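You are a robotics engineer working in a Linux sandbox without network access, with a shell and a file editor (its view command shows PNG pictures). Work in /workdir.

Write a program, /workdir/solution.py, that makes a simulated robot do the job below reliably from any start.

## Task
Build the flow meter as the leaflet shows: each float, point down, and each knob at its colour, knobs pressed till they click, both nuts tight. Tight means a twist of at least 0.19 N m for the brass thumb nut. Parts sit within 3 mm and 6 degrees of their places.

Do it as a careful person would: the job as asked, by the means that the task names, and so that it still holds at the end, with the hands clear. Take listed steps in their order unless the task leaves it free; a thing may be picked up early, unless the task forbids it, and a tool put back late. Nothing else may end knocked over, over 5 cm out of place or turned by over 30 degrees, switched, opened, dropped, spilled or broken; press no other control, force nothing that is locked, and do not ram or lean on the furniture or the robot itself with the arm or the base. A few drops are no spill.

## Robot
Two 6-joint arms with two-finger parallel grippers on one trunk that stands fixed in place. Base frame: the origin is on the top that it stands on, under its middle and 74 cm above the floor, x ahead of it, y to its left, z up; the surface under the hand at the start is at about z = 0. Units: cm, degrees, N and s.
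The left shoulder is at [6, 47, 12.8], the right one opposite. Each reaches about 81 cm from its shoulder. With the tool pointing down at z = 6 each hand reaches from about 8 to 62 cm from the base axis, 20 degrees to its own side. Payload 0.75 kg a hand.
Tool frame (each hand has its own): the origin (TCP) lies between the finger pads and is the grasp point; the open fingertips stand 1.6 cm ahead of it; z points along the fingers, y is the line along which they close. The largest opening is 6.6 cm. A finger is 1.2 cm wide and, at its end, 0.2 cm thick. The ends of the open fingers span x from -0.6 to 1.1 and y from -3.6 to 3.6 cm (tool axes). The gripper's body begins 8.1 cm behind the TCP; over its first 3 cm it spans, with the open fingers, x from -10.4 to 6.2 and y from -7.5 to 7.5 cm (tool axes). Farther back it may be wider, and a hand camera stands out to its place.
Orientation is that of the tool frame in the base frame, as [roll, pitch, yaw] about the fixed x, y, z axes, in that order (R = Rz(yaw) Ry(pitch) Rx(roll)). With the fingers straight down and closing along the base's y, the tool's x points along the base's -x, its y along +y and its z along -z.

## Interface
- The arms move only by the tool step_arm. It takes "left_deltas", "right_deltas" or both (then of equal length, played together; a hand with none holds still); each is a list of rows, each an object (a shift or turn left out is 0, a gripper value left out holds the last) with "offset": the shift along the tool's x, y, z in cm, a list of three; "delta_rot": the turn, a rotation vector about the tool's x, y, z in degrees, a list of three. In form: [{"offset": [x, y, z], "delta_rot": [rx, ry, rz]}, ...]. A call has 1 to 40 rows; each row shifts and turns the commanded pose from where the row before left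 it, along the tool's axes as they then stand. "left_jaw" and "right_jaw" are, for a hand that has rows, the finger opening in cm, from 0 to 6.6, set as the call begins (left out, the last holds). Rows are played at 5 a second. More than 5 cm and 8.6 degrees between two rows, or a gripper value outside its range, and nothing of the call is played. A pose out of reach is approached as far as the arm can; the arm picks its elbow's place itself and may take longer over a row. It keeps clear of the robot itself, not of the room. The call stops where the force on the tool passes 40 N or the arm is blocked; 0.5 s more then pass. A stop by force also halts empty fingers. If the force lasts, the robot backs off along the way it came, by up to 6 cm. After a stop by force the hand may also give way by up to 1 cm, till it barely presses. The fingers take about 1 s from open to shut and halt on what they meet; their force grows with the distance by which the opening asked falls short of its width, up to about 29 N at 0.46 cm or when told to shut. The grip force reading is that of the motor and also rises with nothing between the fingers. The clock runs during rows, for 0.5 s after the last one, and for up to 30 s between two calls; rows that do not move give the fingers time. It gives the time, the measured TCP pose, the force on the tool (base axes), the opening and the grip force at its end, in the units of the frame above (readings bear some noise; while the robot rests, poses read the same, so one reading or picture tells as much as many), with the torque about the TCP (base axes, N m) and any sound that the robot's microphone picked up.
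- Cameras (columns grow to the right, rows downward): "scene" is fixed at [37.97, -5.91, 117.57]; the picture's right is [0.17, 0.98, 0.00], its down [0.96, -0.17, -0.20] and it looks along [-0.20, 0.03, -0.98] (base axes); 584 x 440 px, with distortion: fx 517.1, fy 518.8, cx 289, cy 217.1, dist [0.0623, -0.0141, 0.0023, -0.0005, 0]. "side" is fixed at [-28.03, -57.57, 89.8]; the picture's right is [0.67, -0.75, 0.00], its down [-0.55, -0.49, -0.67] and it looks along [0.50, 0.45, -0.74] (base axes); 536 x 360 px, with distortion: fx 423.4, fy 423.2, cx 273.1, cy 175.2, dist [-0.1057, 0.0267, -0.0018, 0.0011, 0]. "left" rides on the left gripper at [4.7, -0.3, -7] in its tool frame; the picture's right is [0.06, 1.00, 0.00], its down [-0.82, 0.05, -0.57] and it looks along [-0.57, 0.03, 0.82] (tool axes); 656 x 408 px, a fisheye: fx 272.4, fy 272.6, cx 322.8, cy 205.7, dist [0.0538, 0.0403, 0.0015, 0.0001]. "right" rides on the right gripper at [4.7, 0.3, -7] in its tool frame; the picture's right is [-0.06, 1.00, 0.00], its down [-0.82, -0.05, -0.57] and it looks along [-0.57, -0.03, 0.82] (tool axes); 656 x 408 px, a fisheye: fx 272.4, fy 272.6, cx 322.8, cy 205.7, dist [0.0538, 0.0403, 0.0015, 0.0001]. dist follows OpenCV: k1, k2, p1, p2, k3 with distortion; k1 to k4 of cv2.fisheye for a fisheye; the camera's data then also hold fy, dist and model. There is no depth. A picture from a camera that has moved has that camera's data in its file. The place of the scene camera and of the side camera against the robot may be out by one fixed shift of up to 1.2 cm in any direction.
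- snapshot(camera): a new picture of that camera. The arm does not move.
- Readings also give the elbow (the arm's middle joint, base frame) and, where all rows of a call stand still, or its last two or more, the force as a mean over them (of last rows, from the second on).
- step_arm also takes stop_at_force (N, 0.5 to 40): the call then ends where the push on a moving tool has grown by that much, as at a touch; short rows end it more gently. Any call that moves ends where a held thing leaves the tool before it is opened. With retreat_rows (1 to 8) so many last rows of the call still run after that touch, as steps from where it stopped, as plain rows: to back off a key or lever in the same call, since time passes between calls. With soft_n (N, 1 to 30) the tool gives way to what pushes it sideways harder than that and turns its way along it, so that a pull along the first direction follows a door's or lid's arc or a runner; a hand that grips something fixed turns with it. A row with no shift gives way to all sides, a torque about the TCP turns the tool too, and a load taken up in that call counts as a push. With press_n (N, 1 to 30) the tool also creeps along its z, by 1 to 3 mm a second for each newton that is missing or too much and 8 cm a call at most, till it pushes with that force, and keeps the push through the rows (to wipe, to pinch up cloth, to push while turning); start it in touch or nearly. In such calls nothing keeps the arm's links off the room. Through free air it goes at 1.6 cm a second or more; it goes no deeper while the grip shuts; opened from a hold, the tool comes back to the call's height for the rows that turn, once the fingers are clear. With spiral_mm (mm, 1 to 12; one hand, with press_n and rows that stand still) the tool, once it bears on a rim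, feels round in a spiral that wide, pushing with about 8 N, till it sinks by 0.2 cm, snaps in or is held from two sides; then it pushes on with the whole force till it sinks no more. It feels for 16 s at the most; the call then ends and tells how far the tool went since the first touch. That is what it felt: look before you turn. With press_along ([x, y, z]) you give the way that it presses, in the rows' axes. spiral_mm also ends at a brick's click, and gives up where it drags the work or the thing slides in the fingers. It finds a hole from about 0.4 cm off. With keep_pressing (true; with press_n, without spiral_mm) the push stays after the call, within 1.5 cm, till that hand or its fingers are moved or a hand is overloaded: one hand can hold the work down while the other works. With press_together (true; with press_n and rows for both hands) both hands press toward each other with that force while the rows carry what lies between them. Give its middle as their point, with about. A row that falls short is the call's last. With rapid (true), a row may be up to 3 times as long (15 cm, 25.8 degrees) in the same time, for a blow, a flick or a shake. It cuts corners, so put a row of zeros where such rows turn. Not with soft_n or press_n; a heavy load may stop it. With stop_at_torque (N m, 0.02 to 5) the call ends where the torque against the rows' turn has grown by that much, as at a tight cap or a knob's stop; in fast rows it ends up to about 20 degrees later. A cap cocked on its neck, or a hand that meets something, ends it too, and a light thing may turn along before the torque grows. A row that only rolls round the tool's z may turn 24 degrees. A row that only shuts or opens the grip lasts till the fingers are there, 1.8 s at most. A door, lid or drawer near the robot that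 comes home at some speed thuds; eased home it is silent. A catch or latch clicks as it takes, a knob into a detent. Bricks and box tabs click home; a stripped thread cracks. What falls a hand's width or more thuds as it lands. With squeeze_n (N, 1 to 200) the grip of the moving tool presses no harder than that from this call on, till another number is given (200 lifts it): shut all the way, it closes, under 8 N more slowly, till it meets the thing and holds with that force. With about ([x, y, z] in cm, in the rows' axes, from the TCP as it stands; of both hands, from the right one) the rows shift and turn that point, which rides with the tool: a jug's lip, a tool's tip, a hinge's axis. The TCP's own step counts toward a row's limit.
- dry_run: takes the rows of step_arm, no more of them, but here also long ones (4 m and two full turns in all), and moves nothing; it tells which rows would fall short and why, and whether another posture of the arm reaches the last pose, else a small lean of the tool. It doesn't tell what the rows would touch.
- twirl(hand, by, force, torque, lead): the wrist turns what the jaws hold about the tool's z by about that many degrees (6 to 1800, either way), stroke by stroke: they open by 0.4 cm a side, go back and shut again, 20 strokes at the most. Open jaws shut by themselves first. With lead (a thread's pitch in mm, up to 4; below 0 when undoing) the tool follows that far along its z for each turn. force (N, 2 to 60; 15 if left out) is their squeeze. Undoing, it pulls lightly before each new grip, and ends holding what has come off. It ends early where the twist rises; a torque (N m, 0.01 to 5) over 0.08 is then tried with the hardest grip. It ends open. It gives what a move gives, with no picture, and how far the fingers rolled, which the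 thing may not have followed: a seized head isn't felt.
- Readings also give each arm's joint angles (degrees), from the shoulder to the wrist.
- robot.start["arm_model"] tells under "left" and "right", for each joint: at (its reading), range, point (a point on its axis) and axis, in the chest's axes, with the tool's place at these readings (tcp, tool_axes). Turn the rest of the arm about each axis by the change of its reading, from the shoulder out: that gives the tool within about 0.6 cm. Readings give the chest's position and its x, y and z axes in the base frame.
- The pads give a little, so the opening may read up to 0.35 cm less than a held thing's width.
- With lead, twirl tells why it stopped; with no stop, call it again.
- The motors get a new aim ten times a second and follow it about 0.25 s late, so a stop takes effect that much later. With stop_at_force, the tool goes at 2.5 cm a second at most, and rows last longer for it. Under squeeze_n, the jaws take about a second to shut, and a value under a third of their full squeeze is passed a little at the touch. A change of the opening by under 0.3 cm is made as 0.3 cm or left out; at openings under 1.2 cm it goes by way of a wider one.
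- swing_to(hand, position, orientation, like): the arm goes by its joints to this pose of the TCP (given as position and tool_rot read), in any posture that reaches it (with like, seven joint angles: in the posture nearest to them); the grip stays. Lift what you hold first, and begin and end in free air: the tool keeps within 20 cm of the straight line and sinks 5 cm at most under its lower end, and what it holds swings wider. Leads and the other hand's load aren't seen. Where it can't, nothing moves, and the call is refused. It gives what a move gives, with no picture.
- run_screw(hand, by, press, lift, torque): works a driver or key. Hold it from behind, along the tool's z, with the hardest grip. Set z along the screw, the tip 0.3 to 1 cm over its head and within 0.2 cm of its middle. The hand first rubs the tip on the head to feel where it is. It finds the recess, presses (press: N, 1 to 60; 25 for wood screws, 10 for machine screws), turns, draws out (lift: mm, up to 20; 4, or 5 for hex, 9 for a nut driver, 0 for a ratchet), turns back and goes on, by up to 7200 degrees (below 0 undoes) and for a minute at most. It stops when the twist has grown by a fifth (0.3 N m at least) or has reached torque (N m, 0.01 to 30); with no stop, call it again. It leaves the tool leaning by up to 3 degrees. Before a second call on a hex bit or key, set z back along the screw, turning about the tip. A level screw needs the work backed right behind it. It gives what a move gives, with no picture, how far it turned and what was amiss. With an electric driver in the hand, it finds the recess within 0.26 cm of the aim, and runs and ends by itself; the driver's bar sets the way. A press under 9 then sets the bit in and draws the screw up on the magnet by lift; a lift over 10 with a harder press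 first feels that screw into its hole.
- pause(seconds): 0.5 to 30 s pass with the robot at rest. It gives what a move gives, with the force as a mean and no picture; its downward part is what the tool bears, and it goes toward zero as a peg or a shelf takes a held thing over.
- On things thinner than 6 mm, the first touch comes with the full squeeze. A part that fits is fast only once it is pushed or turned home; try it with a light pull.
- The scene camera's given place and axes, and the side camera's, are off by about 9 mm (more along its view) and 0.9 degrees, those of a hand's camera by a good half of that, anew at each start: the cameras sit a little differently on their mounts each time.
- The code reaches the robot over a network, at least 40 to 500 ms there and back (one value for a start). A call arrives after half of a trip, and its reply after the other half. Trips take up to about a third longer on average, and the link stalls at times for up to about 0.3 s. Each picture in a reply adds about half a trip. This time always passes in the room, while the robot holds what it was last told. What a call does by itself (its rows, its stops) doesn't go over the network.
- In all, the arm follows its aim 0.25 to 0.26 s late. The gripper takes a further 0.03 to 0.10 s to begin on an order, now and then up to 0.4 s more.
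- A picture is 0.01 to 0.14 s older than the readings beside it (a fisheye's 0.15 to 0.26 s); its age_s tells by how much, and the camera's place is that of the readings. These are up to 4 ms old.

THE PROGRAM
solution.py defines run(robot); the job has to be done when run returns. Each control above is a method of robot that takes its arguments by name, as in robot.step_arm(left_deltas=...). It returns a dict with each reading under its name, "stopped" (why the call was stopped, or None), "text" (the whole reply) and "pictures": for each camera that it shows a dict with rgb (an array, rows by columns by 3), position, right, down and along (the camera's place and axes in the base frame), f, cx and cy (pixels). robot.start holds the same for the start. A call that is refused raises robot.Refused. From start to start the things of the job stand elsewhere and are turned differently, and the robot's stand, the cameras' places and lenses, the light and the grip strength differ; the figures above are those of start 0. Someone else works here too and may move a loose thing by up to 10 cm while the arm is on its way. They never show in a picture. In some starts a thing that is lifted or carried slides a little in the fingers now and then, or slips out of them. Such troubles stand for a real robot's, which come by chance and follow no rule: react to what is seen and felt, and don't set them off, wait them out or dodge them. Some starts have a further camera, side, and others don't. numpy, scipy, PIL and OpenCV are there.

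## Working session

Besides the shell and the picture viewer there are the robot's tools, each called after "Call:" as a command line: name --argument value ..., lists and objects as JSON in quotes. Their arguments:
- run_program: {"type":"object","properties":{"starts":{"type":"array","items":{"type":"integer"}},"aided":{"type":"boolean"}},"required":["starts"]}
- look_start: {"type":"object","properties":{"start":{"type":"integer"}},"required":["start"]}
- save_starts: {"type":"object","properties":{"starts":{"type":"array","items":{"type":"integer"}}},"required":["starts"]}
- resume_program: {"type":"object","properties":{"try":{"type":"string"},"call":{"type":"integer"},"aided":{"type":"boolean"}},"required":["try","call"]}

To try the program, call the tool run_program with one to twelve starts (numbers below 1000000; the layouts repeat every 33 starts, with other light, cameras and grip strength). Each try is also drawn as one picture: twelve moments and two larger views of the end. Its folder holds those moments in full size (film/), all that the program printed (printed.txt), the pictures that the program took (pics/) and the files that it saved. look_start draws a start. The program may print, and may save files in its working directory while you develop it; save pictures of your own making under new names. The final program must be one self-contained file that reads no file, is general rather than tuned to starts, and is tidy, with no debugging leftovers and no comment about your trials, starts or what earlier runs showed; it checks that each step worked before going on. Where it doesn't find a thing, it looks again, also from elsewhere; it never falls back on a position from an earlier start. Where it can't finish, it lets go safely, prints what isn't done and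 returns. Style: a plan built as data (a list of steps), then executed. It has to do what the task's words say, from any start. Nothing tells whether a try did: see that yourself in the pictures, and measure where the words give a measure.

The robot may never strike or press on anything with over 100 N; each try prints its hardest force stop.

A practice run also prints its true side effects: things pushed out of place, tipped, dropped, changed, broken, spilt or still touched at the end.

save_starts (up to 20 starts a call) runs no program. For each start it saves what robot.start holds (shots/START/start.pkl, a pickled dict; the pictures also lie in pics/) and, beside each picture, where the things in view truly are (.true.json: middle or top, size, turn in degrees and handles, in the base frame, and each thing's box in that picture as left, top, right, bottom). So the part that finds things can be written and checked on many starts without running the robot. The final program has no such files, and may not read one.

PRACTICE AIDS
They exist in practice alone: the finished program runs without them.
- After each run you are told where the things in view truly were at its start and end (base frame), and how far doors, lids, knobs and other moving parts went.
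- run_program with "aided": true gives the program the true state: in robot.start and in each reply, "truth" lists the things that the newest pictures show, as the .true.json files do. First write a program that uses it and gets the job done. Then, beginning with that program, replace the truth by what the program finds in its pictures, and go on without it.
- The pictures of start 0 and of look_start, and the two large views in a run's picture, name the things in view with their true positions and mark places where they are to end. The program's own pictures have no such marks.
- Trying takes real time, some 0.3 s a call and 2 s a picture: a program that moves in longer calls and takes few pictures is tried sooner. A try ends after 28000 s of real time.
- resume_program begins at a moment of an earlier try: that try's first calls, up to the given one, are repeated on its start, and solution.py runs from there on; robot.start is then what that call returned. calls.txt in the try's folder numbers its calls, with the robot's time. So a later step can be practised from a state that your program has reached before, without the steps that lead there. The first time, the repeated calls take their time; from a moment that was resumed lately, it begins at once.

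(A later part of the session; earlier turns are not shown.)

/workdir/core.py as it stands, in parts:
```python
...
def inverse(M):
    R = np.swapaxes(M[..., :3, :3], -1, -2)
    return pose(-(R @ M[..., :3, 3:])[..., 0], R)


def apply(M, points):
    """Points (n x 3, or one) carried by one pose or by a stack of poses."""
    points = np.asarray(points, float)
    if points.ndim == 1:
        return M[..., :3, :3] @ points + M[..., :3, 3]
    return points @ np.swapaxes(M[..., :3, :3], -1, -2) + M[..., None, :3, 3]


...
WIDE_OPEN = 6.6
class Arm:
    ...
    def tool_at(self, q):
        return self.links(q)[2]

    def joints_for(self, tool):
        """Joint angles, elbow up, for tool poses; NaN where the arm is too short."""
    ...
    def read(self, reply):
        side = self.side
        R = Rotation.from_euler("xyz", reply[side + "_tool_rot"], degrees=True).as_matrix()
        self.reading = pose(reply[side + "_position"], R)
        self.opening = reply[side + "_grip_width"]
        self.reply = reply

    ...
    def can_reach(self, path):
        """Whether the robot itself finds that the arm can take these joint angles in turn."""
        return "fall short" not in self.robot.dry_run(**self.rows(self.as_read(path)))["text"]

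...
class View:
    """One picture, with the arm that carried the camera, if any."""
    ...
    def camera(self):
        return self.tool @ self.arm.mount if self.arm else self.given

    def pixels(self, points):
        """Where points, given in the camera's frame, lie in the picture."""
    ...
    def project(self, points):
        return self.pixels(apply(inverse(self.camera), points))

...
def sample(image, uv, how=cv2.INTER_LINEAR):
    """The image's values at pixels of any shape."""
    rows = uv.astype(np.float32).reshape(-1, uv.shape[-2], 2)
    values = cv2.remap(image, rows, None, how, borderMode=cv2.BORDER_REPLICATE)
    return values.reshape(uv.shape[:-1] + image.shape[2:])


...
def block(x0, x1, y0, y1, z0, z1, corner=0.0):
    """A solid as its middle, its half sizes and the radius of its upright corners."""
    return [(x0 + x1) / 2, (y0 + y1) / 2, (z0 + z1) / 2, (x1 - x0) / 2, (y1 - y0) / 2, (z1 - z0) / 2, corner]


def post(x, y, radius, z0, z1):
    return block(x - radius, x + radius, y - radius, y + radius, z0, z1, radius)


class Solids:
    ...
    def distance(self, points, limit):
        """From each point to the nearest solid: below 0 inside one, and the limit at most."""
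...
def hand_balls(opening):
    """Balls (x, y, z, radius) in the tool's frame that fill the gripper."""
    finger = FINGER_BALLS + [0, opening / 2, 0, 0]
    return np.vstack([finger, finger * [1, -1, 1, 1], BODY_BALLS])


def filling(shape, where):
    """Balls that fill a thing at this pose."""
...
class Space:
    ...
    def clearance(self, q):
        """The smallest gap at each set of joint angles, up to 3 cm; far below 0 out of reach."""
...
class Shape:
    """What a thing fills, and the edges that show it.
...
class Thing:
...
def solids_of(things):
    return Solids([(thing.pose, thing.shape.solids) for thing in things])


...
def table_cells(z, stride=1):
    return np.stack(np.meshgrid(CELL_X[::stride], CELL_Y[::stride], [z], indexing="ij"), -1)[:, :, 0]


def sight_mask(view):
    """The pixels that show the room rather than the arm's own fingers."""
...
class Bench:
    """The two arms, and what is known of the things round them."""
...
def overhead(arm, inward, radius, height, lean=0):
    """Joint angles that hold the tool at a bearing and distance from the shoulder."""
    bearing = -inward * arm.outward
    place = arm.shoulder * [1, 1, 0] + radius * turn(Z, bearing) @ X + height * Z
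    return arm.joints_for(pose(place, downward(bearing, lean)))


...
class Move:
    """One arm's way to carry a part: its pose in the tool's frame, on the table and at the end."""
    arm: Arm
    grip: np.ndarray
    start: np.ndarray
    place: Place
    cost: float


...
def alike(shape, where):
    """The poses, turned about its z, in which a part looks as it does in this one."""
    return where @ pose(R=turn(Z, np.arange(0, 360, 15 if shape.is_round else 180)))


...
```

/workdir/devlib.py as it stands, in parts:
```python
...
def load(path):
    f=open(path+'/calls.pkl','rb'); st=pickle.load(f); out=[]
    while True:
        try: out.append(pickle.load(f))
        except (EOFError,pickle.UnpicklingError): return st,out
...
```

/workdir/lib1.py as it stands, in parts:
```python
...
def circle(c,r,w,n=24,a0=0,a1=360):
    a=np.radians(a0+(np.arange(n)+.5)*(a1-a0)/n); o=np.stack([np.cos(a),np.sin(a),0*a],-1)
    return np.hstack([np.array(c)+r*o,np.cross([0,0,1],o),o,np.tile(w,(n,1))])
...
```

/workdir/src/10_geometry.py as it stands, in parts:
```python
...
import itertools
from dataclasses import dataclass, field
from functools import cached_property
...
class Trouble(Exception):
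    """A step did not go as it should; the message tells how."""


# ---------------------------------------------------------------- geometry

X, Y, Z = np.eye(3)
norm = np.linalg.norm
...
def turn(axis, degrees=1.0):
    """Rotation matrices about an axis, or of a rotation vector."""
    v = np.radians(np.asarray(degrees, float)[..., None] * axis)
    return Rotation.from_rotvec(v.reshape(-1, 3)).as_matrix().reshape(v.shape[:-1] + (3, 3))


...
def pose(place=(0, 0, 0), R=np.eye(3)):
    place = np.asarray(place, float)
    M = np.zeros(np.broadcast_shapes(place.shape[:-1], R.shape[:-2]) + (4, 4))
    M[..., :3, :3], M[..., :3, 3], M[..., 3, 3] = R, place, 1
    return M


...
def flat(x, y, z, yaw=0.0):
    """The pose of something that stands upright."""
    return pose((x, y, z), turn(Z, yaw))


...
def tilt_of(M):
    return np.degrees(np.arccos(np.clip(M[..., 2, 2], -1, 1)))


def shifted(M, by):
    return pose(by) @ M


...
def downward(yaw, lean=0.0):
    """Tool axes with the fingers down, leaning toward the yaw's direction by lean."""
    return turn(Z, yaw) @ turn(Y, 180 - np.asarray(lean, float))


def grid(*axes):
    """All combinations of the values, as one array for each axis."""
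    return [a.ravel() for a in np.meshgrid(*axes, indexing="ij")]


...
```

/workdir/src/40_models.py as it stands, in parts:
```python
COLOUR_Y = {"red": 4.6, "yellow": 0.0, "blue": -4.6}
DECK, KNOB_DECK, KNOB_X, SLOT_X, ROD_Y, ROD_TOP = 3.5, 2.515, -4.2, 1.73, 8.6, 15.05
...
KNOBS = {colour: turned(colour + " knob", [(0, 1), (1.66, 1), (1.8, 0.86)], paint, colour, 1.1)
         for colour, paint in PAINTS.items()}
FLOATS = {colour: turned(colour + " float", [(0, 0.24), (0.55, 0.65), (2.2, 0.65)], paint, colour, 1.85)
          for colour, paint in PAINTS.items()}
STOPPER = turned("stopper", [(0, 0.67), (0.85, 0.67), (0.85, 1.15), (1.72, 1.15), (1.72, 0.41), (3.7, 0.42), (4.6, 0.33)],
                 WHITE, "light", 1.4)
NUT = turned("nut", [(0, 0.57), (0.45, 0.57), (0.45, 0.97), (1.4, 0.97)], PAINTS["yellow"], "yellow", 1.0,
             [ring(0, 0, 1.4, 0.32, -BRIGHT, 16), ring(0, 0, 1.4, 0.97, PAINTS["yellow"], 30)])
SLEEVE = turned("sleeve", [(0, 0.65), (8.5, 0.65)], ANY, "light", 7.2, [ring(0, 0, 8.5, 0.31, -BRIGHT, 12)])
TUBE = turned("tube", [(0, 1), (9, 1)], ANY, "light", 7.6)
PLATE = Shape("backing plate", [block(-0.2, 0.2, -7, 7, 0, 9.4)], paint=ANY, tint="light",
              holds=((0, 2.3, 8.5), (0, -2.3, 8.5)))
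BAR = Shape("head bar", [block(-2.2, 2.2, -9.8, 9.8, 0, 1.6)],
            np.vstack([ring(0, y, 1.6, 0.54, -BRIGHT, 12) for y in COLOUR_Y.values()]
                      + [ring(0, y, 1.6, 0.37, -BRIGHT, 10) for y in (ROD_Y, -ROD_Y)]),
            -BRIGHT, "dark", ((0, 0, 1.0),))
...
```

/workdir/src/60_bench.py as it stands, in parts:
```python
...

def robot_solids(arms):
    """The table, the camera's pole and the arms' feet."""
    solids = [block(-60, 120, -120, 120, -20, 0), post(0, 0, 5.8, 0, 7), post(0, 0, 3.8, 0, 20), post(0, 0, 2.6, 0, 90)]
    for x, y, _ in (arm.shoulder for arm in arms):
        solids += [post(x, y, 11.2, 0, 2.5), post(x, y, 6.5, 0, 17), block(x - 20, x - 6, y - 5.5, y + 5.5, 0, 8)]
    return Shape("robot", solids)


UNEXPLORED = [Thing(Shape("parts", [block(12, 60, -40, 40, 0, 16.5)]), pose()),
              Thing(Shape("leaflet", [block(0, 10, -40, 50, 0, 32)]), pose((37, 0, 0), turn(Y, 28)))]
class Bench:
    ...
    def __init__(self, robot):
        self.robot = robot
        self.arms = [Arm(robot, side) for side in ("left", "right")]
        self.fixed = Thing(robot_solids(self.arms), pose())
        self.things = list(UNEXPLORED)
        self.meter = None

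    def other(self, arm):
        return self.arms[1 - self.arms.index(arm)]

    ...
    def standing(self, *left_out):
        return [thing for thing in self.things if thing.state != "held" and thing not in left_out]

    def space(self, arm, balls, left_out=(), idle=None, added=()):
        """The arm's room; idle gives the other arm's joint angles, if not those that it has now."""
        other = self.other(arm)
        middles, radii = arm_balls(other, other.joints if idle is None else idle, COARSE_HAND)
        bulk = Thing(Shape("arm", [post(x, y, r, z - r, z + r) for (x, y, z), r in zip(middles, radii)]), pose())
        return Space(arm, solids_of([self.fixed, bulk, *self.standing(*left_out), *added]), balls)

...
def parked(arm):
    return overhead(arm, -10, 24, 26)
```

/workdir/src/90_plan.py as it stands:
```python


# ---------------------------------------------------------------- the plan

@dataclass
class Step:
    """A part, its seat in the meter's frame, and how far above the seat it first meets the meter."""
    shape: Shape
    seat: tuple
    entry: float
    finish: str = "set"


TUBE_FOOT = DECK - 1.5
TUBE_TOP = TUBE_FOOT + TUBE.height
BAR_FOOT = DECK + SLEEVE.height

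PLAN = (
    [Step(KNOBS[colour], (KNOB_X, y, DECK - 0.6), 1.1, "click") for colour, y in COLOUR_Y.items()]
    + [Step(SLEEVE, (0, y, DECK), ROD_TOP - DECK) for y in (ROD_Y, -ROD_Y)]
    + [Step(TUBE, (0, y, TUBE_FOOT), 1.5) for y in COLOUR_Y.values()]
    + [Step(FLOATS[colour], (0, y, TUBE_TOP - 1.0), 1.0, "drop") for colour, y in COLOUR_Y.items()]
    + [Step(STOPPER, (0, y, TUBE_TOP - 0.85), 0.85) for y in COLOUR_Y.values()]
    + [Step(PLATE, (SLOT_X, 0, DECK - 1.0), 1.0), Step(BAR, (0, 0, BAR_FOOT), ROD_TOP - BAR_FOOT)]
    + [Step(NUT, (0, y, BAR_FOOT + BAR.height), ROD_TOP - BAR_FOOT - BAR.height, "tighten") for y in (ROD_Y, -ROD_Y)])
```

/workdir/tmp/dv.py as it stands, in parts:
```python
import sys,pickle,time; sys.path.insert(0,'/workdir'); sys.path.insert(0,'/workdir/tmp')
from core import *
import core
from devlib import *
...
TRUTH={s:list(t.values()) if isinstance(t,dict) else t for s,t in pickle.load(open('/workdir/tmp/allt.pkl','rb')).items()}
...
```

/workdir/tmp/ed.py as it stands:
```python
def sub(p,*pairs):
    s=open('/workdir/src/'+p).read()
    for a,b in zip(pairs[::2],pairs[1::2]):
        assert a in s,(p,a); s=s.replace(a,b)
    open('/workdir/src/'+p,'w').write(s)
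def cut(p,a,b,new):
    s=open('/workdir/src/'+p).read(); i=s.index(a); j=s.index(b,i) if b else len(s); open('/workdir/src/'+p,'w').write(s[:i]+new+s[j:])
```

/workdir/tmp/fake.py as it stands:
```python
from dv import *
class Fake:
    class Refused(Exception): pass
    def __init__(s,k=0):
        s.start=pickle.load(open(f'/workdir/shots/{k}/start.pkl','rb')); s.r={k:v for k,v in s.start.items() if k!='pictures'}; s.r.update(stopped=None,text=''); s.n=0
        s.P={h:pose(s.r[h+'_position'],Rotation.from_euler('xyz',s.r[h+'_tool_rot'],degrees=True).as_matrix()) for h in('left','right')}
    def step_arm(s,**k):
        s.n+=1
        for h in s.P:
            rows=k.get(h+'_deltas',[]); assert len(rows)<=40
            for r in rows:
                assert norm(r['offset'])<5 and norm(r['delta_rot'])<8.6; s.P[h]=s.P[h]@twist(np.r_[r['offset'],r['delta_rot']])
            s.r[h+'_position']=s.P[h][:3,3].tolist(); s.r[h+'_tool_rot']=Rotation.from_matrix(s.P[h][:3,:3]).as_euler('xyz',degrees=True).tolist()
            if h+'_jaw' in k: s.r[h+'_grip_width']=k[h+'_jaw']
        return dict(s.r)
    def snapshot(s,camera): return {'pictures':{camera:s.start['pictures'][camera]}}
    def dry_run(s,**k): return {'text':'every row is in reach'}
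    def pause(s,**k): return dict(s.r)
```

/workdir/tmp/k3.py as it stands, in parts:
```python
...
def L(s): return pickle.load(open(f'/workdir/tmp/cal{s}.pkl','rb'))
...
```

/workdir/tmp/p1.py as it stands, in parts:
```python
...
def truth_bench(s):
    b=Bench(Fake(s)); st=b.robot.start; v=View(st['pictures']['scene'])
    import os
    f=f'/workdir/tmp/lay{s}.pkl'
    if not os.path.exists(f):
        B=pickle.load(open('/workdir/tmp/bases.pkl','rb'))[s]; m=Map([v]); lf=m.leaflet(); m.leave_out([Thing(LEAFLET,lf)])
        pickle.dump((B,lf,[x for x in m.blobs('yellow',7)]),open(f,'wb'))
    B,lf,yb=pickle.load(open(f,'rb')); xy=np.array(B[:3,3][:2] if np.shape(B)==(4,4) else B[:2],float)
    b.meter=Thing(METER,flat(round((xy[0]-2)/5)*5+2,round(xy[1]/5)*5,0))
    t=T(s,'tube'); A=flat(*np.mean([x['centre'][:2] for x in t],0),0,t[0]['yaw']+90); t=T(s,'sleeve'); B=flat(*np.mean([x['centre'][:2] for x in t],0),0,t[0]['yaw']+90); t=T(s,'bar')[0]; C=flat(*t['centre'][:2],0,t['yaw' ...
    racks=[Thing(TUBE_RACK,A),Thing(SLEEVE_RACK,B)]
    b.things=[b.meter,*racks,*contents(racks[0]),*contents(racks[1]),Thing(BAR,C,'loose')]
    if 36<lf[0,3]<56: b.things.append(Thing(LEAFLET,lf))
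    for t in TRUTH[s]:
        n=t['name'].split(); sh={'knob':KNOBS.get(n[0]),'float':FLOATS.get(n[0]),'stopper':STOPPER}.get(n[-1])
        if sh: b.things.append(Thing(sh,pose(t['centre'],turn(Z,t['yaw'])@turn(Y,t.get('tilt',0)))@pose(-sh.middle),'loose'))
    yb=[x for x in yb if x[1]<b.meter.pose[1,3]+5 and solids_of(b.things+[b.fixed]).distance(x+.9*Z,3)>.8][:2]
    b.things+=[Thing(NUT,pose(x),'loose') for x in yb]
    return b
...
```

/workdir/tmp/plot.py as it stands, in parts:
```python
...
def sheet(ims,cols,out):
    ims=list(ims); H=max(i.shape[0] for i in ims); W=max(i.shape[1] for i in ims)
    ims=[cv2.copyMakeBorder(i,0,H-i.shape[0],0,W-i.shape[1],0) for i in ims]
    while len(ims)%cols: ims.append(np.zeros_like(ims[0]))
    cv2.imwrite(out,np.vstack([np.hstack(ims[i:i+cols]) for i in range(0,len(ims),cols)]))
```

View /workdir/tmp/m.png

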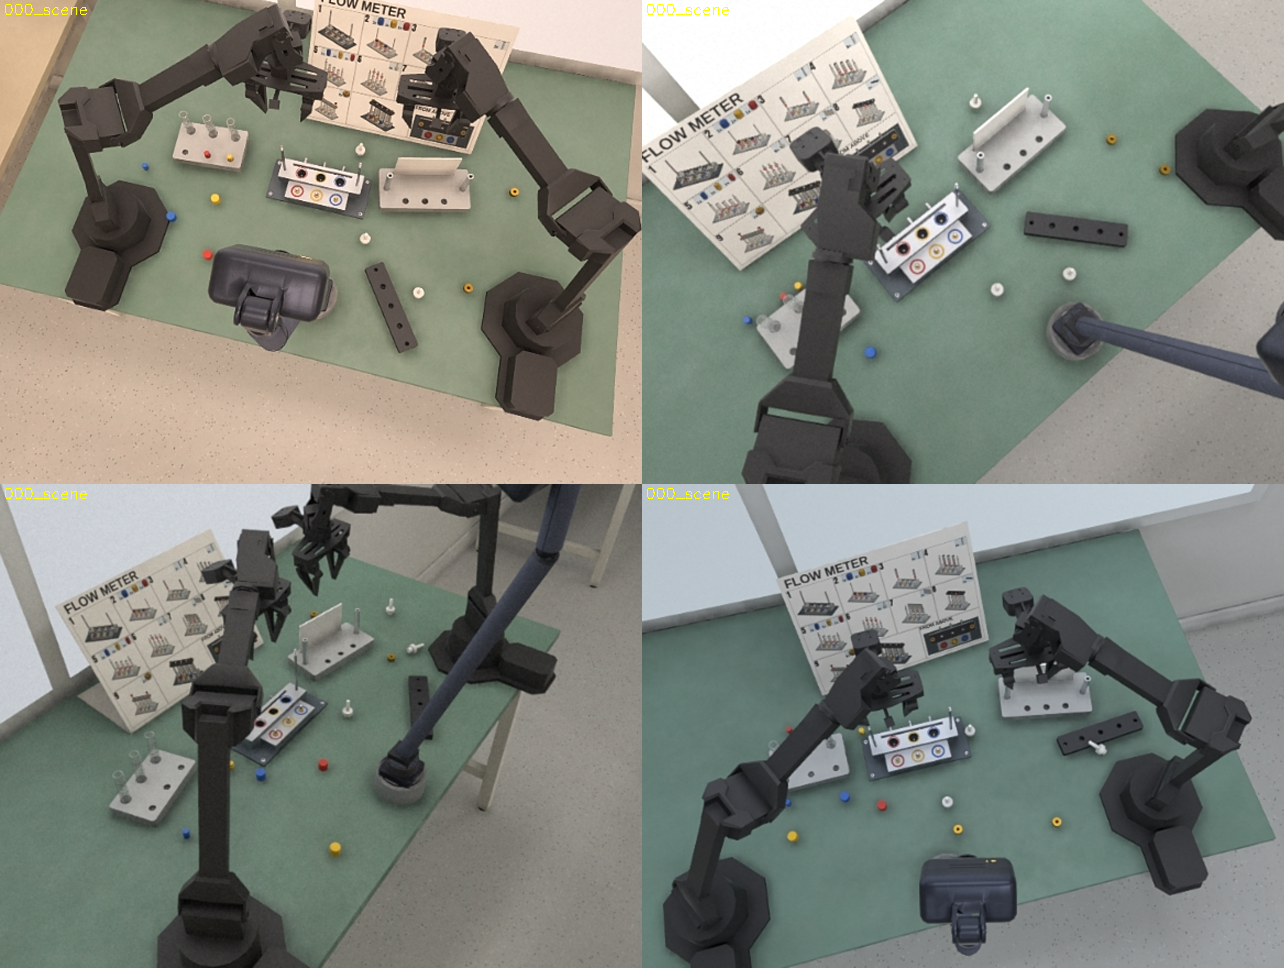

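```bash
cd /workdir/tmp && cat k3.py | head -40; ls cal*.pkl; python3 - <<'E'
import pickle
T=pickle.load(open('allt.pkl','rb'))
for s in (3,4,13,19,28,29,30):
    t=T[s]; t=list(t.values()) if isinstance(t,dict) else t
    print(s,[(x['name'][-7:],x['centre'],x['yaw'],x.get('tilt')) for x in t if 'stopper' in x['name'] or (s==13 and 'knob' in x['name']) or (s==28 and 'bar' in x['name'])])
E
```

```text
from dv import *
def L(s): return pickle.load(open(f'/workdir/tmp/cal{s}.pkl','rb'))
def mosaic(V,z=0,cell=.16):
    P=np.stack(np.meshgrid(np.arange(-8,62,cell),np.arange(-64,64,cell),[z],indexing='ij'),-1)[:,:,0]; tot=0; W=1e-4
    for v in V:
        p=apply(inverse(v.camera),P); uv=v.pixels(p); w=sample(sight_mask(v),uv,cv2.INTER_NEAREST)*(v.camera[2,3]/norm(p,axis=-1))**8
        tot=tot+w[...,None]*sample(v.rgb,uv); W=W+w
    return np.uint8(tot/W[...,None])[:,:,::-1].copy()
if __name__=='__main__':
    ims=[]
    for s in (0,8,19,29):
        st,arms,H,F,meter,S=L(s); im=mosaic([v for a in arms for v in H[a]])
        for t in TRUTH[s]: cv2.circle(im,(int((t['centre'][1]+64)/.16),int((t['centre'][0]+8)/.16)),2,(255,0,255),-1)
        ims.append(im)
    sheet(ims,2,'tmp/a.png')
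cal0.pkl
cal13.pkl
cal19.pkl
cal28.pkl
cal29.pkl
cal3.pkl
cal4.pkl
cal8.pkl
calb0.pkl
calb13.pkl
calb19.pkl
calb28.pkl
calb29.pkl
calb3.pkl
calb4.pkl
calb8.pkl
3 [('stopper', [18.6, -40.6, 1.1], 156.0, 90), ('stopper', [32.0, -51.0, 2.3], -32.0, 0), ('stopper', [19.7, -11.1, 2.3], 77.0, 0)]
4 [('stopper', [29.4, 11.0, 2.9], 115.0, 0), ('stopper', [28.1, -10.3, 2.9], 77.0, 0), ('stopper', [40.8, -44.8, 2.3], 40.0, 0)]
13 [('stopper', [37.0, -2.4, 2.3], -35.0, 0), ('stopper', [15.5, -8.2, 2.3], -16.0, 0), ('stopper', [6.1, -22.1, 2.3], 13.0, 0), ('ve knob', [3.5, 25.6, 0.9], 34.0, 0), ('ve knob', [16.9, 27.9, 0.9], -6.0, 0), ('ve knob', [10.3, 36.5, 0.9], -30.0, 0)]
19 [('stopper', [2.5, -17.0, 2.3], 106.0, 0), ('stopper', [15.6, -8.1, 2.3], -88.0, 0), ('stopper', [41.7, -0.7, 1.1], 140.0, 90)]
28 [('stopper', [20.3, -39.5, 1.6], 151.0, 68), ('stopper', [16.2, -3.9, 2.3], -40.0, 0), ('stopper', [31.1, -12.8, 2.3], 16.0, 0), ('ead bar', [23.5, -41.5, 0.8], -85.0, 0)]
29 [('stopper', [21.7, 19.0, 2.3], 9.0, 0), ('stopper', [14.0, -0.9, 1.1], 2.0, 90), ('stopper', [32.5, 1.2, 2.3], 40.0, 0)]
30 [('stopper', [39.5, 4.0, 2.3], 116.0, 0), ('stopper', [22.4, 1.1, 2.3], -142.0, 0), ('stopper', [12.8, -23.0, 0.9], 102.0, 106)]
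```

```bash
cd /workdir/tmp && cat > o1.py <<'E'
from k3 import *
ims=[]
for s,k in ((13,0),(28,1)):
    st,arms,H,F,meter,S=L(s); a=arms[k]; sh=apply(a.misplaced,a.shoulder); print(sh)
    for z in (0,2.0):
        cell=.05; P=np.stack(np.meshgrid(sh[0]+np.arange(-6,20,cell),sh[1]+np.arange(-15,15,cell),[z],indexing='ij'),-1)[:,:,0]; tot=0; W=1e-9
        for v in H[a][:8]:
            p=apply(inverse(v.camera),P); uv=v.pixels(p); w=sample(sight_mask(v),uv,cv2.INTER_NEAREST)*(v.camera[2,3]/norm(p,axis=-1))**16
            tot=tot+w[...,None]*sample(v.rgb,uv); W=W+w
        im=np.uint8(255*(tot/W[...,None]/255)**.6)[:,:,::-1].copy()
        for r in (6.5,10,11): cv2.circle(im,(300,120),int(r/cell),(0,255,255),1)
        ims.append(im)
sheet(ims,2,'/workdir/tmp/a.png')
E
python3 o1.py
```

```text
[ 6.02 47.09 12.82]Traceback (most recent call last):
  File "/workdir/tmp/o1.py", line 8, in <module>
    p=apply(inverse(v.camera),P); uv=v.pixels(p); w=sample(sight_mask(v),uv,cv2.INTER_NEAREST)*(v.camera[2,3]/norm(p,axis=-1))**16
                    ^^^^^^^^
  File "/workdir/core.py", line 324, in camera
    return self.tool @ self.arm.mount if self.arm else self.given
           ^^^^^^^^^
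  File "/workdir/core.py", line 318, in tool
    if self.known[0] is not self.arm.offsets:
       ^^^^^^^^^^
AttributeError: 'View' object has no attribute 'known'
```

View /workdir/tmp/a.png

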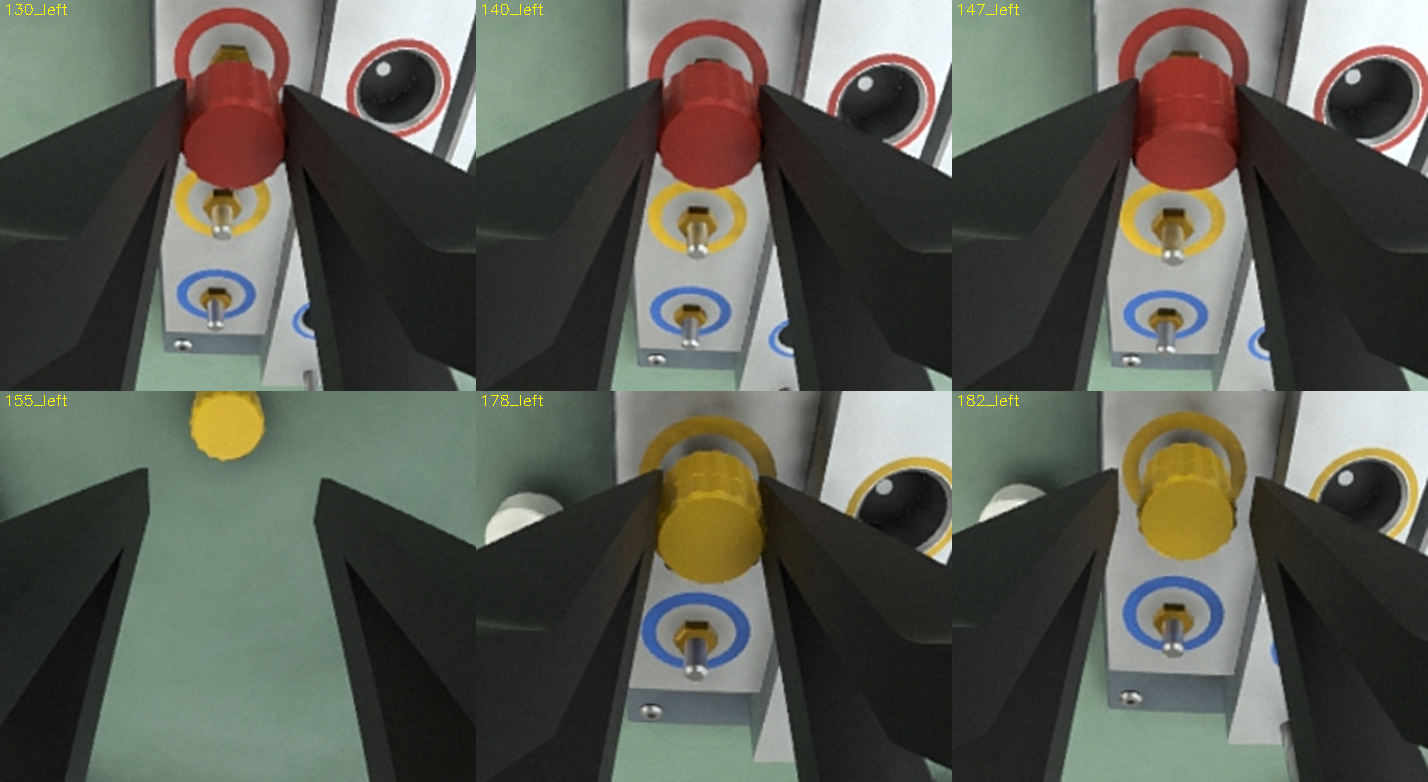

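```bash
cd /workdir/tmp && sed -i 's/^import sys,pickle,time; /import sys,pickle,time; /; s/^import core$/import core; View.known=(None,None)/' dv.py && python3 o1.py
```

```text
[ 6.02 47.09 12.82]
[  6.02 -47.06  12.86]
```

View /workdir/tmp/a.png

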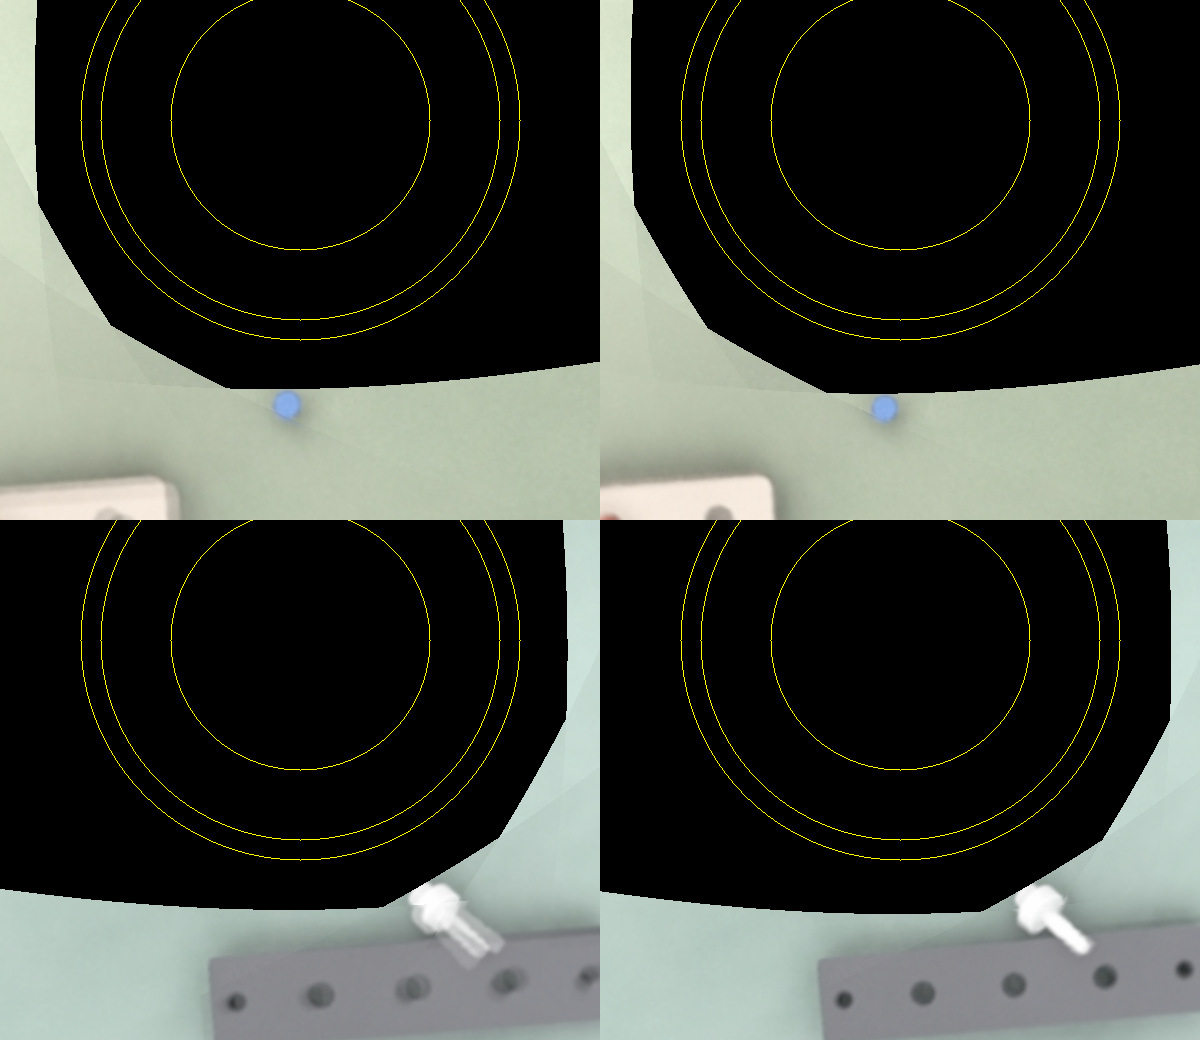

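```bash
cd /workdir/tmp && cat > o2.py <<'E'
from fake import *
ims=[]
for s,k in ((13,0),(24,1),(0,0),(28,1)):
    f=Fake(s); a=Arm(f,('left','right')[k]); v=View(f.start['pictures']['scene']); sh=a.shoulder
    cell=.08; P=np.stack(np.meshgrid(sh[0]+np.arange(-22,16,cell),sh[1]+np.arange(-15,15,cell),[1.0],indexing='ij'),-1)[:,:,0]
    im=np.uint8(255*(sample(v.rgb,v.project(P),cv2.INTER_CUBIC)/255)**.6)[:,:,::-1].copy()
    for r in (6.5,10,11): cv2.circle(im,(187,275),int(r/cell),(0,255,255),1)
    ims.append(im)
b=Bench(Fake(0)); cov=0; C=table_cells(1)
for a in b.arms:
    for inward,radius,lean in SURVEY:
        a.reading=a.tool_at(overhead(a,inward,radius,23,lean)); a.opening=6.6; v=View(b.robot.start['pictures'][a.side],a); p=apply(inverse(v.camera),C)
        cov=cov+sample(sight_mask(v),v.pixels(p),cv2.INTER_NEAREST)*(norm(p,axis=-1)<42)
im=cv2.resize(cv2.applyColorMap(np.uint8(np.minimum(cov,5)*50),cv2.COLORMAP_HOT),None,fx=2,fy=2,interpolation=0)
for s in TRUTH:
    for t in TRUTH[s]: cv2.circle(im,(int((t['centre'][1]+64)/.15),int((t['centre'][0]+8)/.15)),2,(255,0,0),-1)
for y in (47,-47): cv2.circle(im,(int((y+64)/.15),int(14/.15)),int(10.5/.15),(0,255,0),1)
sheet(ims,4,'/workdir/tmp/a.png'); a=cv2.imread('/workdir/tmp/a.png'); cv2.imwrite('/workdir/tmp/a.png',np.vstack([a,cv2.copyMakeBorder(im,0,0,0,a.shape[1]-im.shape[1],0)]))
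E
python3 o2.py
```

```text
(no output)
```

View /workdir/tmp/a.png

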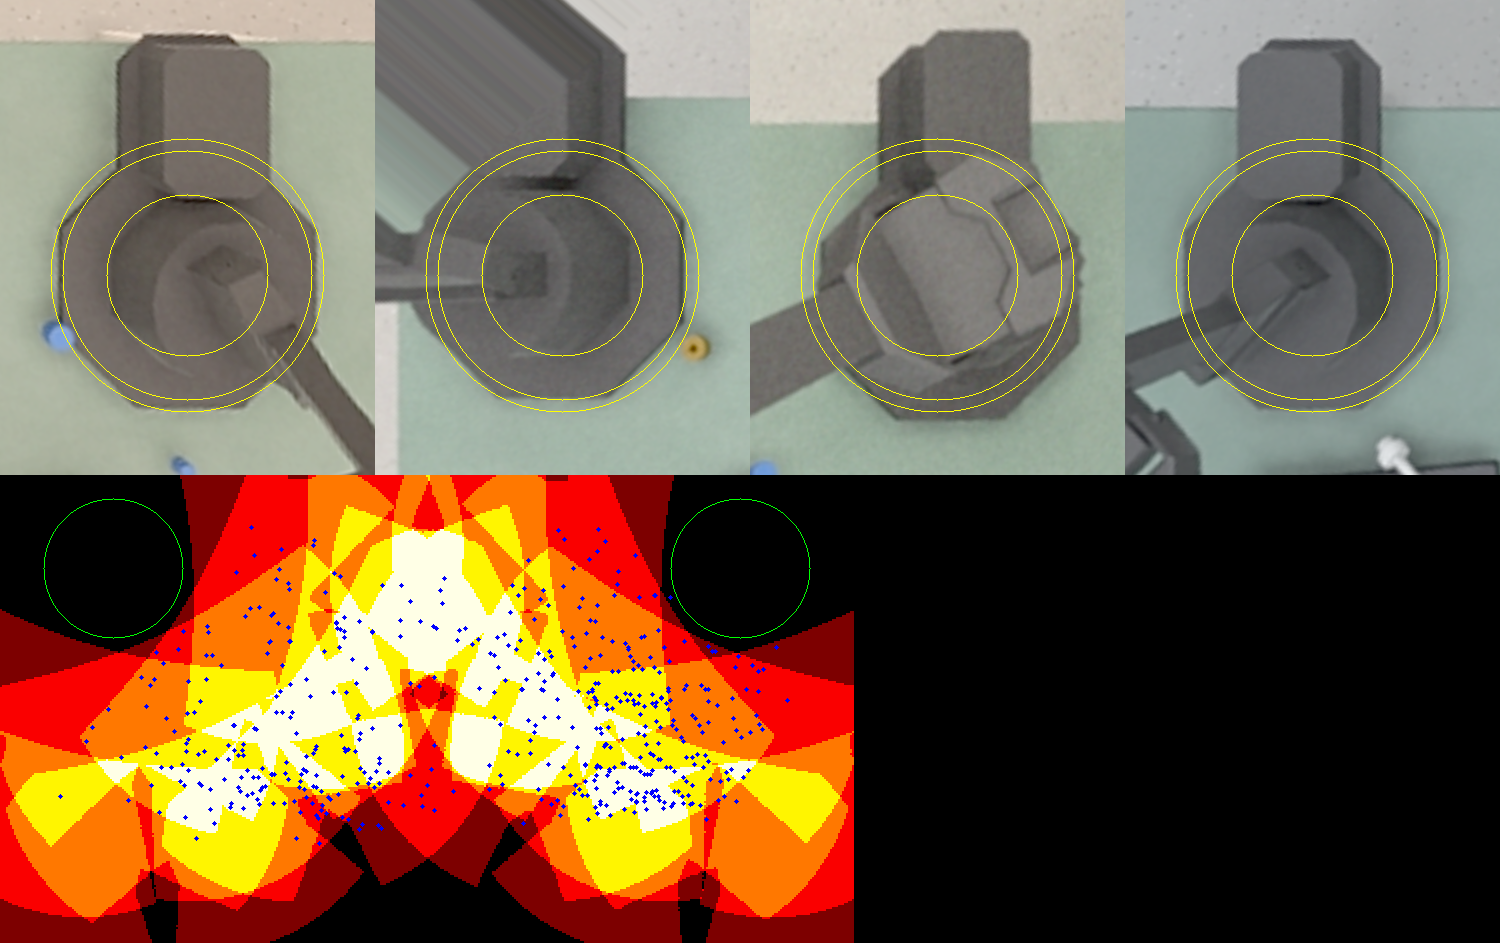

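```bash
cd /workdir
cat > src/70_grips.py <<'E'


# ---------------------------------------------------------------- choosing grips

PAD = np.array([0.1, 0, 1.0])  # the point of the tool that takes a part's hold
LIFT = 5.0
EASY = 5.5  # a move that costs less needs no alternative


@dataclass
class Place:
    """Where a part is let go, from how much higher it comes down, and how the hand steps aside as it opens."""
    pose: np.ndarray
    entry: float = 0.0
    aside: tuple = (0, 0, 0)


@dataclass
class Move:
    """One arm's way to carry a part: its pose in the tool's frame, on the table and at the end."""
    part: Thing
    arm: Arm
    grip: np.ndarray
    opening: float
    start: np.ndarray
    place: Place
    cost: float
    is_final: bool = True


def grips_of(shape, cramped):
    """The poses that a part may have in the tool's frame, and what each gives up in safety."""
    leans = np.arange(-120, 121, 7.5) if shape.is_round else np.arange(-50, 51, 2.5)
    lean, across, out, hold = grid(leans, (0, -0.25, 0.3) if cramped else (0,), (0, 0.3) if cramped else (0,),
                                   range(len(shape.holds)))
    held = pose(np.array(shape.holds)[hold], downward(0 if shape.is_round else 90, lean))
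    return pose(PAD + across[:, None] * X + out[:, None] * Z) @ inverse(held), 4 * (np.abs(across) + out)


def alike(shape, where):
    """The poses, turned about its z, in which a part looks as it does in this one."""
    if not shape.is_round:
        return where @ pose(R=turn(Z, [0, 180]))
    if tilt_of(where) < 10:
        return where @ pose(R=turn(Z, np.arange(0, 360, 15)))
    return where @ pose(R=turn(Z, np.degrees(np.arctan2(where[2, 1], where[2, 0])) + np.array([0, 180])))


def pick_opening(shape, cramped=False):
    return min(shape.width + (0.9 if cramped else 1.4), WIDE_OPEN)


def release_opening(shape):
    return max(shape.width + 0.7, 1.3)


def hold_costs(bench, arm, part, place, grips, opening, rise):
    """For each grip and each like pose, how awkward it is to come down on a part that stands at a place."""
    tools = pose(place.aside) @ alike(part.shape, place.pose) @ inverse(grips)[:, None]
    costs = np.full(tools.shape[:2], np.inf)
    usable = tools[..., 2, 2] < -0.45
    q = arm.joints_for(np.array([shifted(tools[usable], height * Z) for height in (0, 1.2, 2.5, (2.5 + rise) / 2, rise)]))
    leeway = arm.leeway(q).min(0)
    space = bench.space(arm, hand_balls(opening), [part], parked(bench.other(arm)), [Thing(part.shape, place.pose)])
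    gaps = space.clearance(np.where(leeway[:, None] > 2, q, np.nan)).min(0)
    awkward = (((180 - tilt_of(tools[usable])) / 22)**2 + (q[0, :, 5] / 110)**2 + (q[0, :, 3] / 50)**2
               + np.maximum(8 - leeway, 0) / 3 + np.interp(gaps, (-0.3, 0, 0.1, 0.25, 0.5), (40, 9, 4, 1.2, 0)))
    costs[usable] = np.where(gaps > -0.3, awkward, np.inf)
    return costs


def put_costs(bench, arm, part, place, grips):
    return hold_costs(bench, arm, part, place, grips, release_opening(part.shape), place.entry + 2.5)


def moves_between(bench, part, start, place):
    """The ways in which one arm can take a part from a pose to a place, the best first."""
    starts, ends, moves = alike(part.shape, start), alike(part.shape, place.pose), []
    for cramped, arm in itertools.product((False, True), bench.arms):
        if cramped and any(move.cost < EASY for move in moves):
            break
        (grips, risks), opening = grips_of(part.shape, cramped), pick_opening(part.shape, cramped)
        picks = hold_costs(bench, arm, part, Place(start), grips, opening, LIFT)
        grips, risks, picks = (values[np.isfinite(picks).any(1)] for values in (grips, risks, picks))
        if len(grips):
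            puts = put_costs(bench, arm, part, place, grips)
            costs = 0.5 * picks + (puts.min(1) + risks + cramped)[:, None]
            moves += [Move(part, arm, grips[g], opening, starts[s], replace(place, pose=ends[puts[g].argmin()]), costs[g, s])
                      for g, s in np.argwhere(np.isfinite(costs))]
    return sorted(moves, key=lambda move: move.cost)[:20]


def stops_for(bench, part, lying):
    """Free places on the mat, between the arms, where a part may be set down."""
    x, y, yaw = grid(np.arange(10, 45, 2.0), np.arange(-24, 25, 2.0), (0,) if part.shape.is_round else (0, 45, 90, 135))
    spots = pose(np.column_stack([x, y, 0 * x]), turn(Z, yaw))
    balls = filling(part.shape, part.shape.lying[0] if lying else pose())
    solids = solids_of([*bench.fixed[1:], *bench.standing(part)])
    gaps = (solids.distance(apply(spots, balls[:, :3]), 9.0) - balls[:, 3]).min(1)
    chosen = []
    for k in np.argsort(0.2 * np.abs(y) + 0.05 * x - np.minimum(gaps, 5)):
        if len(chosen) < 3 and gaps[k] > 1.2 and all(norm((spot - spots[k])[:3, 3]) > 7 for spot in chosen):
            chosen.append(spots[k])
    if not lying:
        return [Place(spot) for spot in chosen]
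    toward = [[np.degrees(np.arctan2(*(arm.shoulder - spot[:3, 3])[1::-1])) for arm in bench.arms] for spot in chosen]
    return [Place(spot @ flat(0, 0, 0, yaw) @ part.shape.lying[0]) for spot, yaws in zip(chosen, toward) for yaw in yaws]


def relays(bench, part, place):
    """Moves to a stop on the mat, from which the other hand or another grip does better."""
    moves = []
    for lying in (False, True):
        if lying and (moves or not part.shape.is_round or tilt_of(part.pose) < 10):
            break
        for stop in stops_for(bench, part, lying):
            onward = min([move.cost for move in moves_between(bench, part, stop.pose, place)] + [20 if lying else np.inf])
            if np.isfinite(onward):
                moves += [replace(move, cost=move.cost + onward + 2, is_final=False)
                          for move in moves_between(bench, part, part.pose, stop)[:7]]
    return moves


def choose_move(bench, parts, place, whim):
    """The best move for any of these parts; the greater the whim, the likelier another one."""
    moves = [move for part in parts for move in moves_between(bench, part, part.pose, place)]
    if all(move.cost > EASY for move in moves):
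        moves += [move for part in parts if part.state == "loose" for move in relays(bench, part, place)]
    for move in sorted(moves, key=lambda move: move.cost + whim * bench.chance.random())[:30]:
        tool = move.start @ inverse(move.grip)
        if move.arm.can_reach(move.arm.joints_for(np.array([shifted(tool, LIFT * Z), tool]))):
            return move
    raise Trouble(f"no hand can take the {parts[0].shape.name} to its place")
E
python3 - <<'E'
import sys; sys.path.insert(0,'/workdir/tmp')
from ed import *
sub('10_geometry.py','from dataclasses import dataclass, field','from dataclasses import dataclass, field, replace',
'''    """A step did not go as it should; the message tells how."""
''','''    """A step did not go as it should; the message tells how."""


class Lost(Trouble):
    """A thing is not where it was thought to be."""
''')
cut('60_bench.py','def robot_solids','UNEXPLORED','''def furniture(arms):
    """The table, the camera's pole and the arms' eight-sided feet."""
    table = Shape("table", [block(-60, 120, -120, 120, -20, 0)])
    pole = Shape("pole", [post(0, 0, 5.8, 0, 7), post(0, 0, 3.8, 0, 20), post(0, 0, 2.6, 0, 90)])
    plate = Shape("foot plate", [block(-10.2, 10.2, -4.2, 4.2, 0, 1.5), block(-4.2, 4.2, -10.2, 10.2, 0, 1.5)])
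    foot = Shape("foot", [post(0, 0, 7, 0, 8), post(0, 0, 6, 0, 17), block(-20, -6, -5.5, 5.5, 0, 8)])
    return [Thing(table, pose()), Thing(pole, pose())] + [
        Thing(shape, flat(*arm.shoulder[:2], 0, yaw)) for arm in arms for shape, yaw in ((plate, 0), (plate, 45), (foot, 0))]


''')
sub('60_bench.py','self.fixed = Thing(robot_solids(self.arms), pose())','self.fixed = furniture(self.arms)',
'[self.fixed, bulk,','[*self.fixed, bulk,',
'''        self.meter = None
''','''        self.meter = None
        self.chance = np.random.default_rng(0)
''')
sub('40_models.py','holds=((0, 2.3, 8.5), (0, -2.3, 8.5)))','holds=tuple((0, side * y, 8.75) for side in (1, -1) for y in (1.2, 1.6, 2.2, 3.1)))')
cut('90_plan.py','@dataclass',None,'''@dataclass
class Step:
    """A part and its seat in the meter's frame.

    The part first meets the meter at entry above its seat. If fall is given,
    it is let go that much above the seat, tipped back by tilt, while the hand
    steps back by aside.
    """
    shape: Shape
    seat: tuple
    entry: float
    finish: str = "press"
    fall: float = 0.0
    tilt: float = 0.0
    aside: float = 0.0

    def place(self, meter):
        release = meter.pose @ pose(np.add(self.seat, self.fall * Z), turn(Y, self.tilt))
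        return Place(release, self.entry - self.fall, self.aside * meter.pose[:3, 0])


TUBE_FOOT = DECK - 1.5
TUBE_TOP = TUBE_FOOT + TUBE.height
BAR_FOOT = DECK + SLEEVE.height - 0.1
NUT_FOOT = BAR_FOOT + BAR.height

PLAN = (
    [Step(KNOBS[colour], (KNOB_X, y, DECK - 0.6), 1.1, "click") for colour, y in COLOUR_Y.items()]
    + [Step(SLEEVE, (0, y, DECK - 0.05), ROD_TOP - DECK + 0.05) for y in (ROD_Y, -ROD_Y)]
    + [Step(TUBE, (0, y, TUBE_FOOT), 1.5) for y in COLOUR_Y.values()]
    + [Step(FLOATS[colour], (0, y, TUBE_FOOT), TUBE.height, "drop", fall=8.0) for colour, y in COLOUR_Y.items()]
    + [Step(STOPPER, (0, y, TUBE_TOP - 0.88), 0.88) for y in COLOUR_Y.values()]
    + [Step(PLATE, (SLOT_X, 0, DECK - 1.1), 1.1, "drop", fall=0.4, tilt=2.0, aside=0.25)]
    + [Step(BAR, (0, 0, BAR_FOOT), ROD_TOP - BAR_FOOT)]
    + [Step(NUT, (0, y, NUT_FOOT), ROD_TOP - NUT_FOOT, "tighten", fall=0.6) for y in (ROD_Y, -ROD_Y)])
''')
E
python3 build.py; cd tmp; python3 - <<'E'
s=open('p1.py').read()
s=s[:s.index("if __name__")].replace("[b.fixed]","b.fixed")+'''if __name__=='__main__':
  for s in map(int,sys.argv[1:]):
    b=truth_bench(s); t0=time.time(); out=''
    for st in PLAN:
        pl=st.place(b.meter); c=[t for t in b.things if t.shape is st.shape and t.state!='placed']
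        if not c: out+=' ?'; continue
        out+=' '+st.shape.name.split()[-1][:2]+':'
        for k in range(3):
            try: m=choose_move(b,c,pl,0)
            except Trouble: out+='NONE'; t=c[0]; break
            t=m.part
            if m.cost>4 or not m.is_final: out+='%s%.0f,%.0f/%.0f'%(m.arm.side[0].upper(),180-tilt_of(m.start@inverse(m.grip)),180-tilt_of(m.place.pose@inverse(m.grip)),m.cost)
            if m.is_final: break
            t.pose=m.place.pose; out+='>'
        t.pose=b.meter.pose@pose(st.seat); t.state='placed'
        if out.endswith(':'): out=out[:-4]
    print(s,b.meter.pose[:2,3].astype(int),out,'%.0fs'%(time.time()-t0),flush=True)
'''
open('p1.py','w').write(s)
E
(python3 p1.py $(seq 0 2 32) > p1a.txt 2>&1 &  python3 p1.py $(seq 1 2 32) > p1b.txt 2>&1; wait); cat p1a.txt p1b.txt | sort -n
```

```text
0 [32  0]  11s
1 [32 10]  fl:L8,8/4 fl:L0,0/5 pl:R23,23/8 nu:R0,0/4> 28s
2 [32 10]  fl:L0,0/5 pl:R22,23/8 20s
3 [32  0]  st:R8,8/17>L46,60/14 15s
4 [32  0]  st:L30,30/4 11s
5 [32  5]  nu:R0,0/4> 25s
6 [32 -5]  fl:L22,22/5 16s
7 [32 10]  pl:R22,23/8 ba:R0,0/4> nu:R0,0/4> 39s
8 [22  0]  nu:R8,8/5 15s
9 [32 10]  st:R0,0/3> pl:R22,23/8 ba:R0,0/4> nu:R0,0/4> 55s
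10 [27 15]  st:R30,30/4 pl:R30,30/24 ba:R0,0/4> nu:R0,0/4> 36s
11 [32 10]  pl:R23,23/8 ba:L27,27/5 nu:R0,0/4> 32s
12 [32 10]  pl:R23,23/8 ba:R0,0/4> nu:R0,0/4> 30s
13 [27  5]  kn:L8,7/5 nu:R0,0/4> 34s
14 [32  0]  nu:R22,22/4 13s
15 [32 10]  fl:L0,0/4 pl:R22,23/8 ba:R0,0/4> 30s
16 [27 10]  fl:L0,0/4 nu:R0,0/4> 31s
17 [32  0]  nu:R22,22/4 ? 12s
18 [32 10]  st:R15,15/5 pl:R23,23/8 ba:R27,27/5 nu:R0,0/4> 37s
19 [32 10]  fl:L0,0/5 st:L30,60/12 pl:R23,23/8 ba:R0,0/4> nu:R0,0/4> 41s
20 [22  5]  nu:R0,0/4> 37s
21 [32 10]  pl:R23,23/8 ba:L27,27/5 nu:R0,0/4> 34s
22 [32  0]  12s
23 [ 32 -10]  fl:L0,0/4> 19s
24 [32 10]  pl:R22,23/8 nu:R0,0/4> 33s
25 [32 10]  fl:L0,0/4 st:R0,0/3> pl:R22,23/8 ba:L22,22/5 nu:R0,0/4> 31s
26 [32  5]  nu:R0,0/4> 28s
27 [27  0]  fl:L8,7/4 5s
28 [32  0]  st:NONE 14s
29 [32 15]  st:R45,45/8 pl:R38,38/37 nu:L30,30/5 12s
30 [32 -5]  fl:L22,22/5 st:L46,60/13 16s
31 [32 10]  fl:L22,22/5 pl:R22,23/8 ba:R27,27/5 nu:R0,0/4> 10s
32 [32 10]  pl:R22,23/8 ba:R0,0/4> 22s
```

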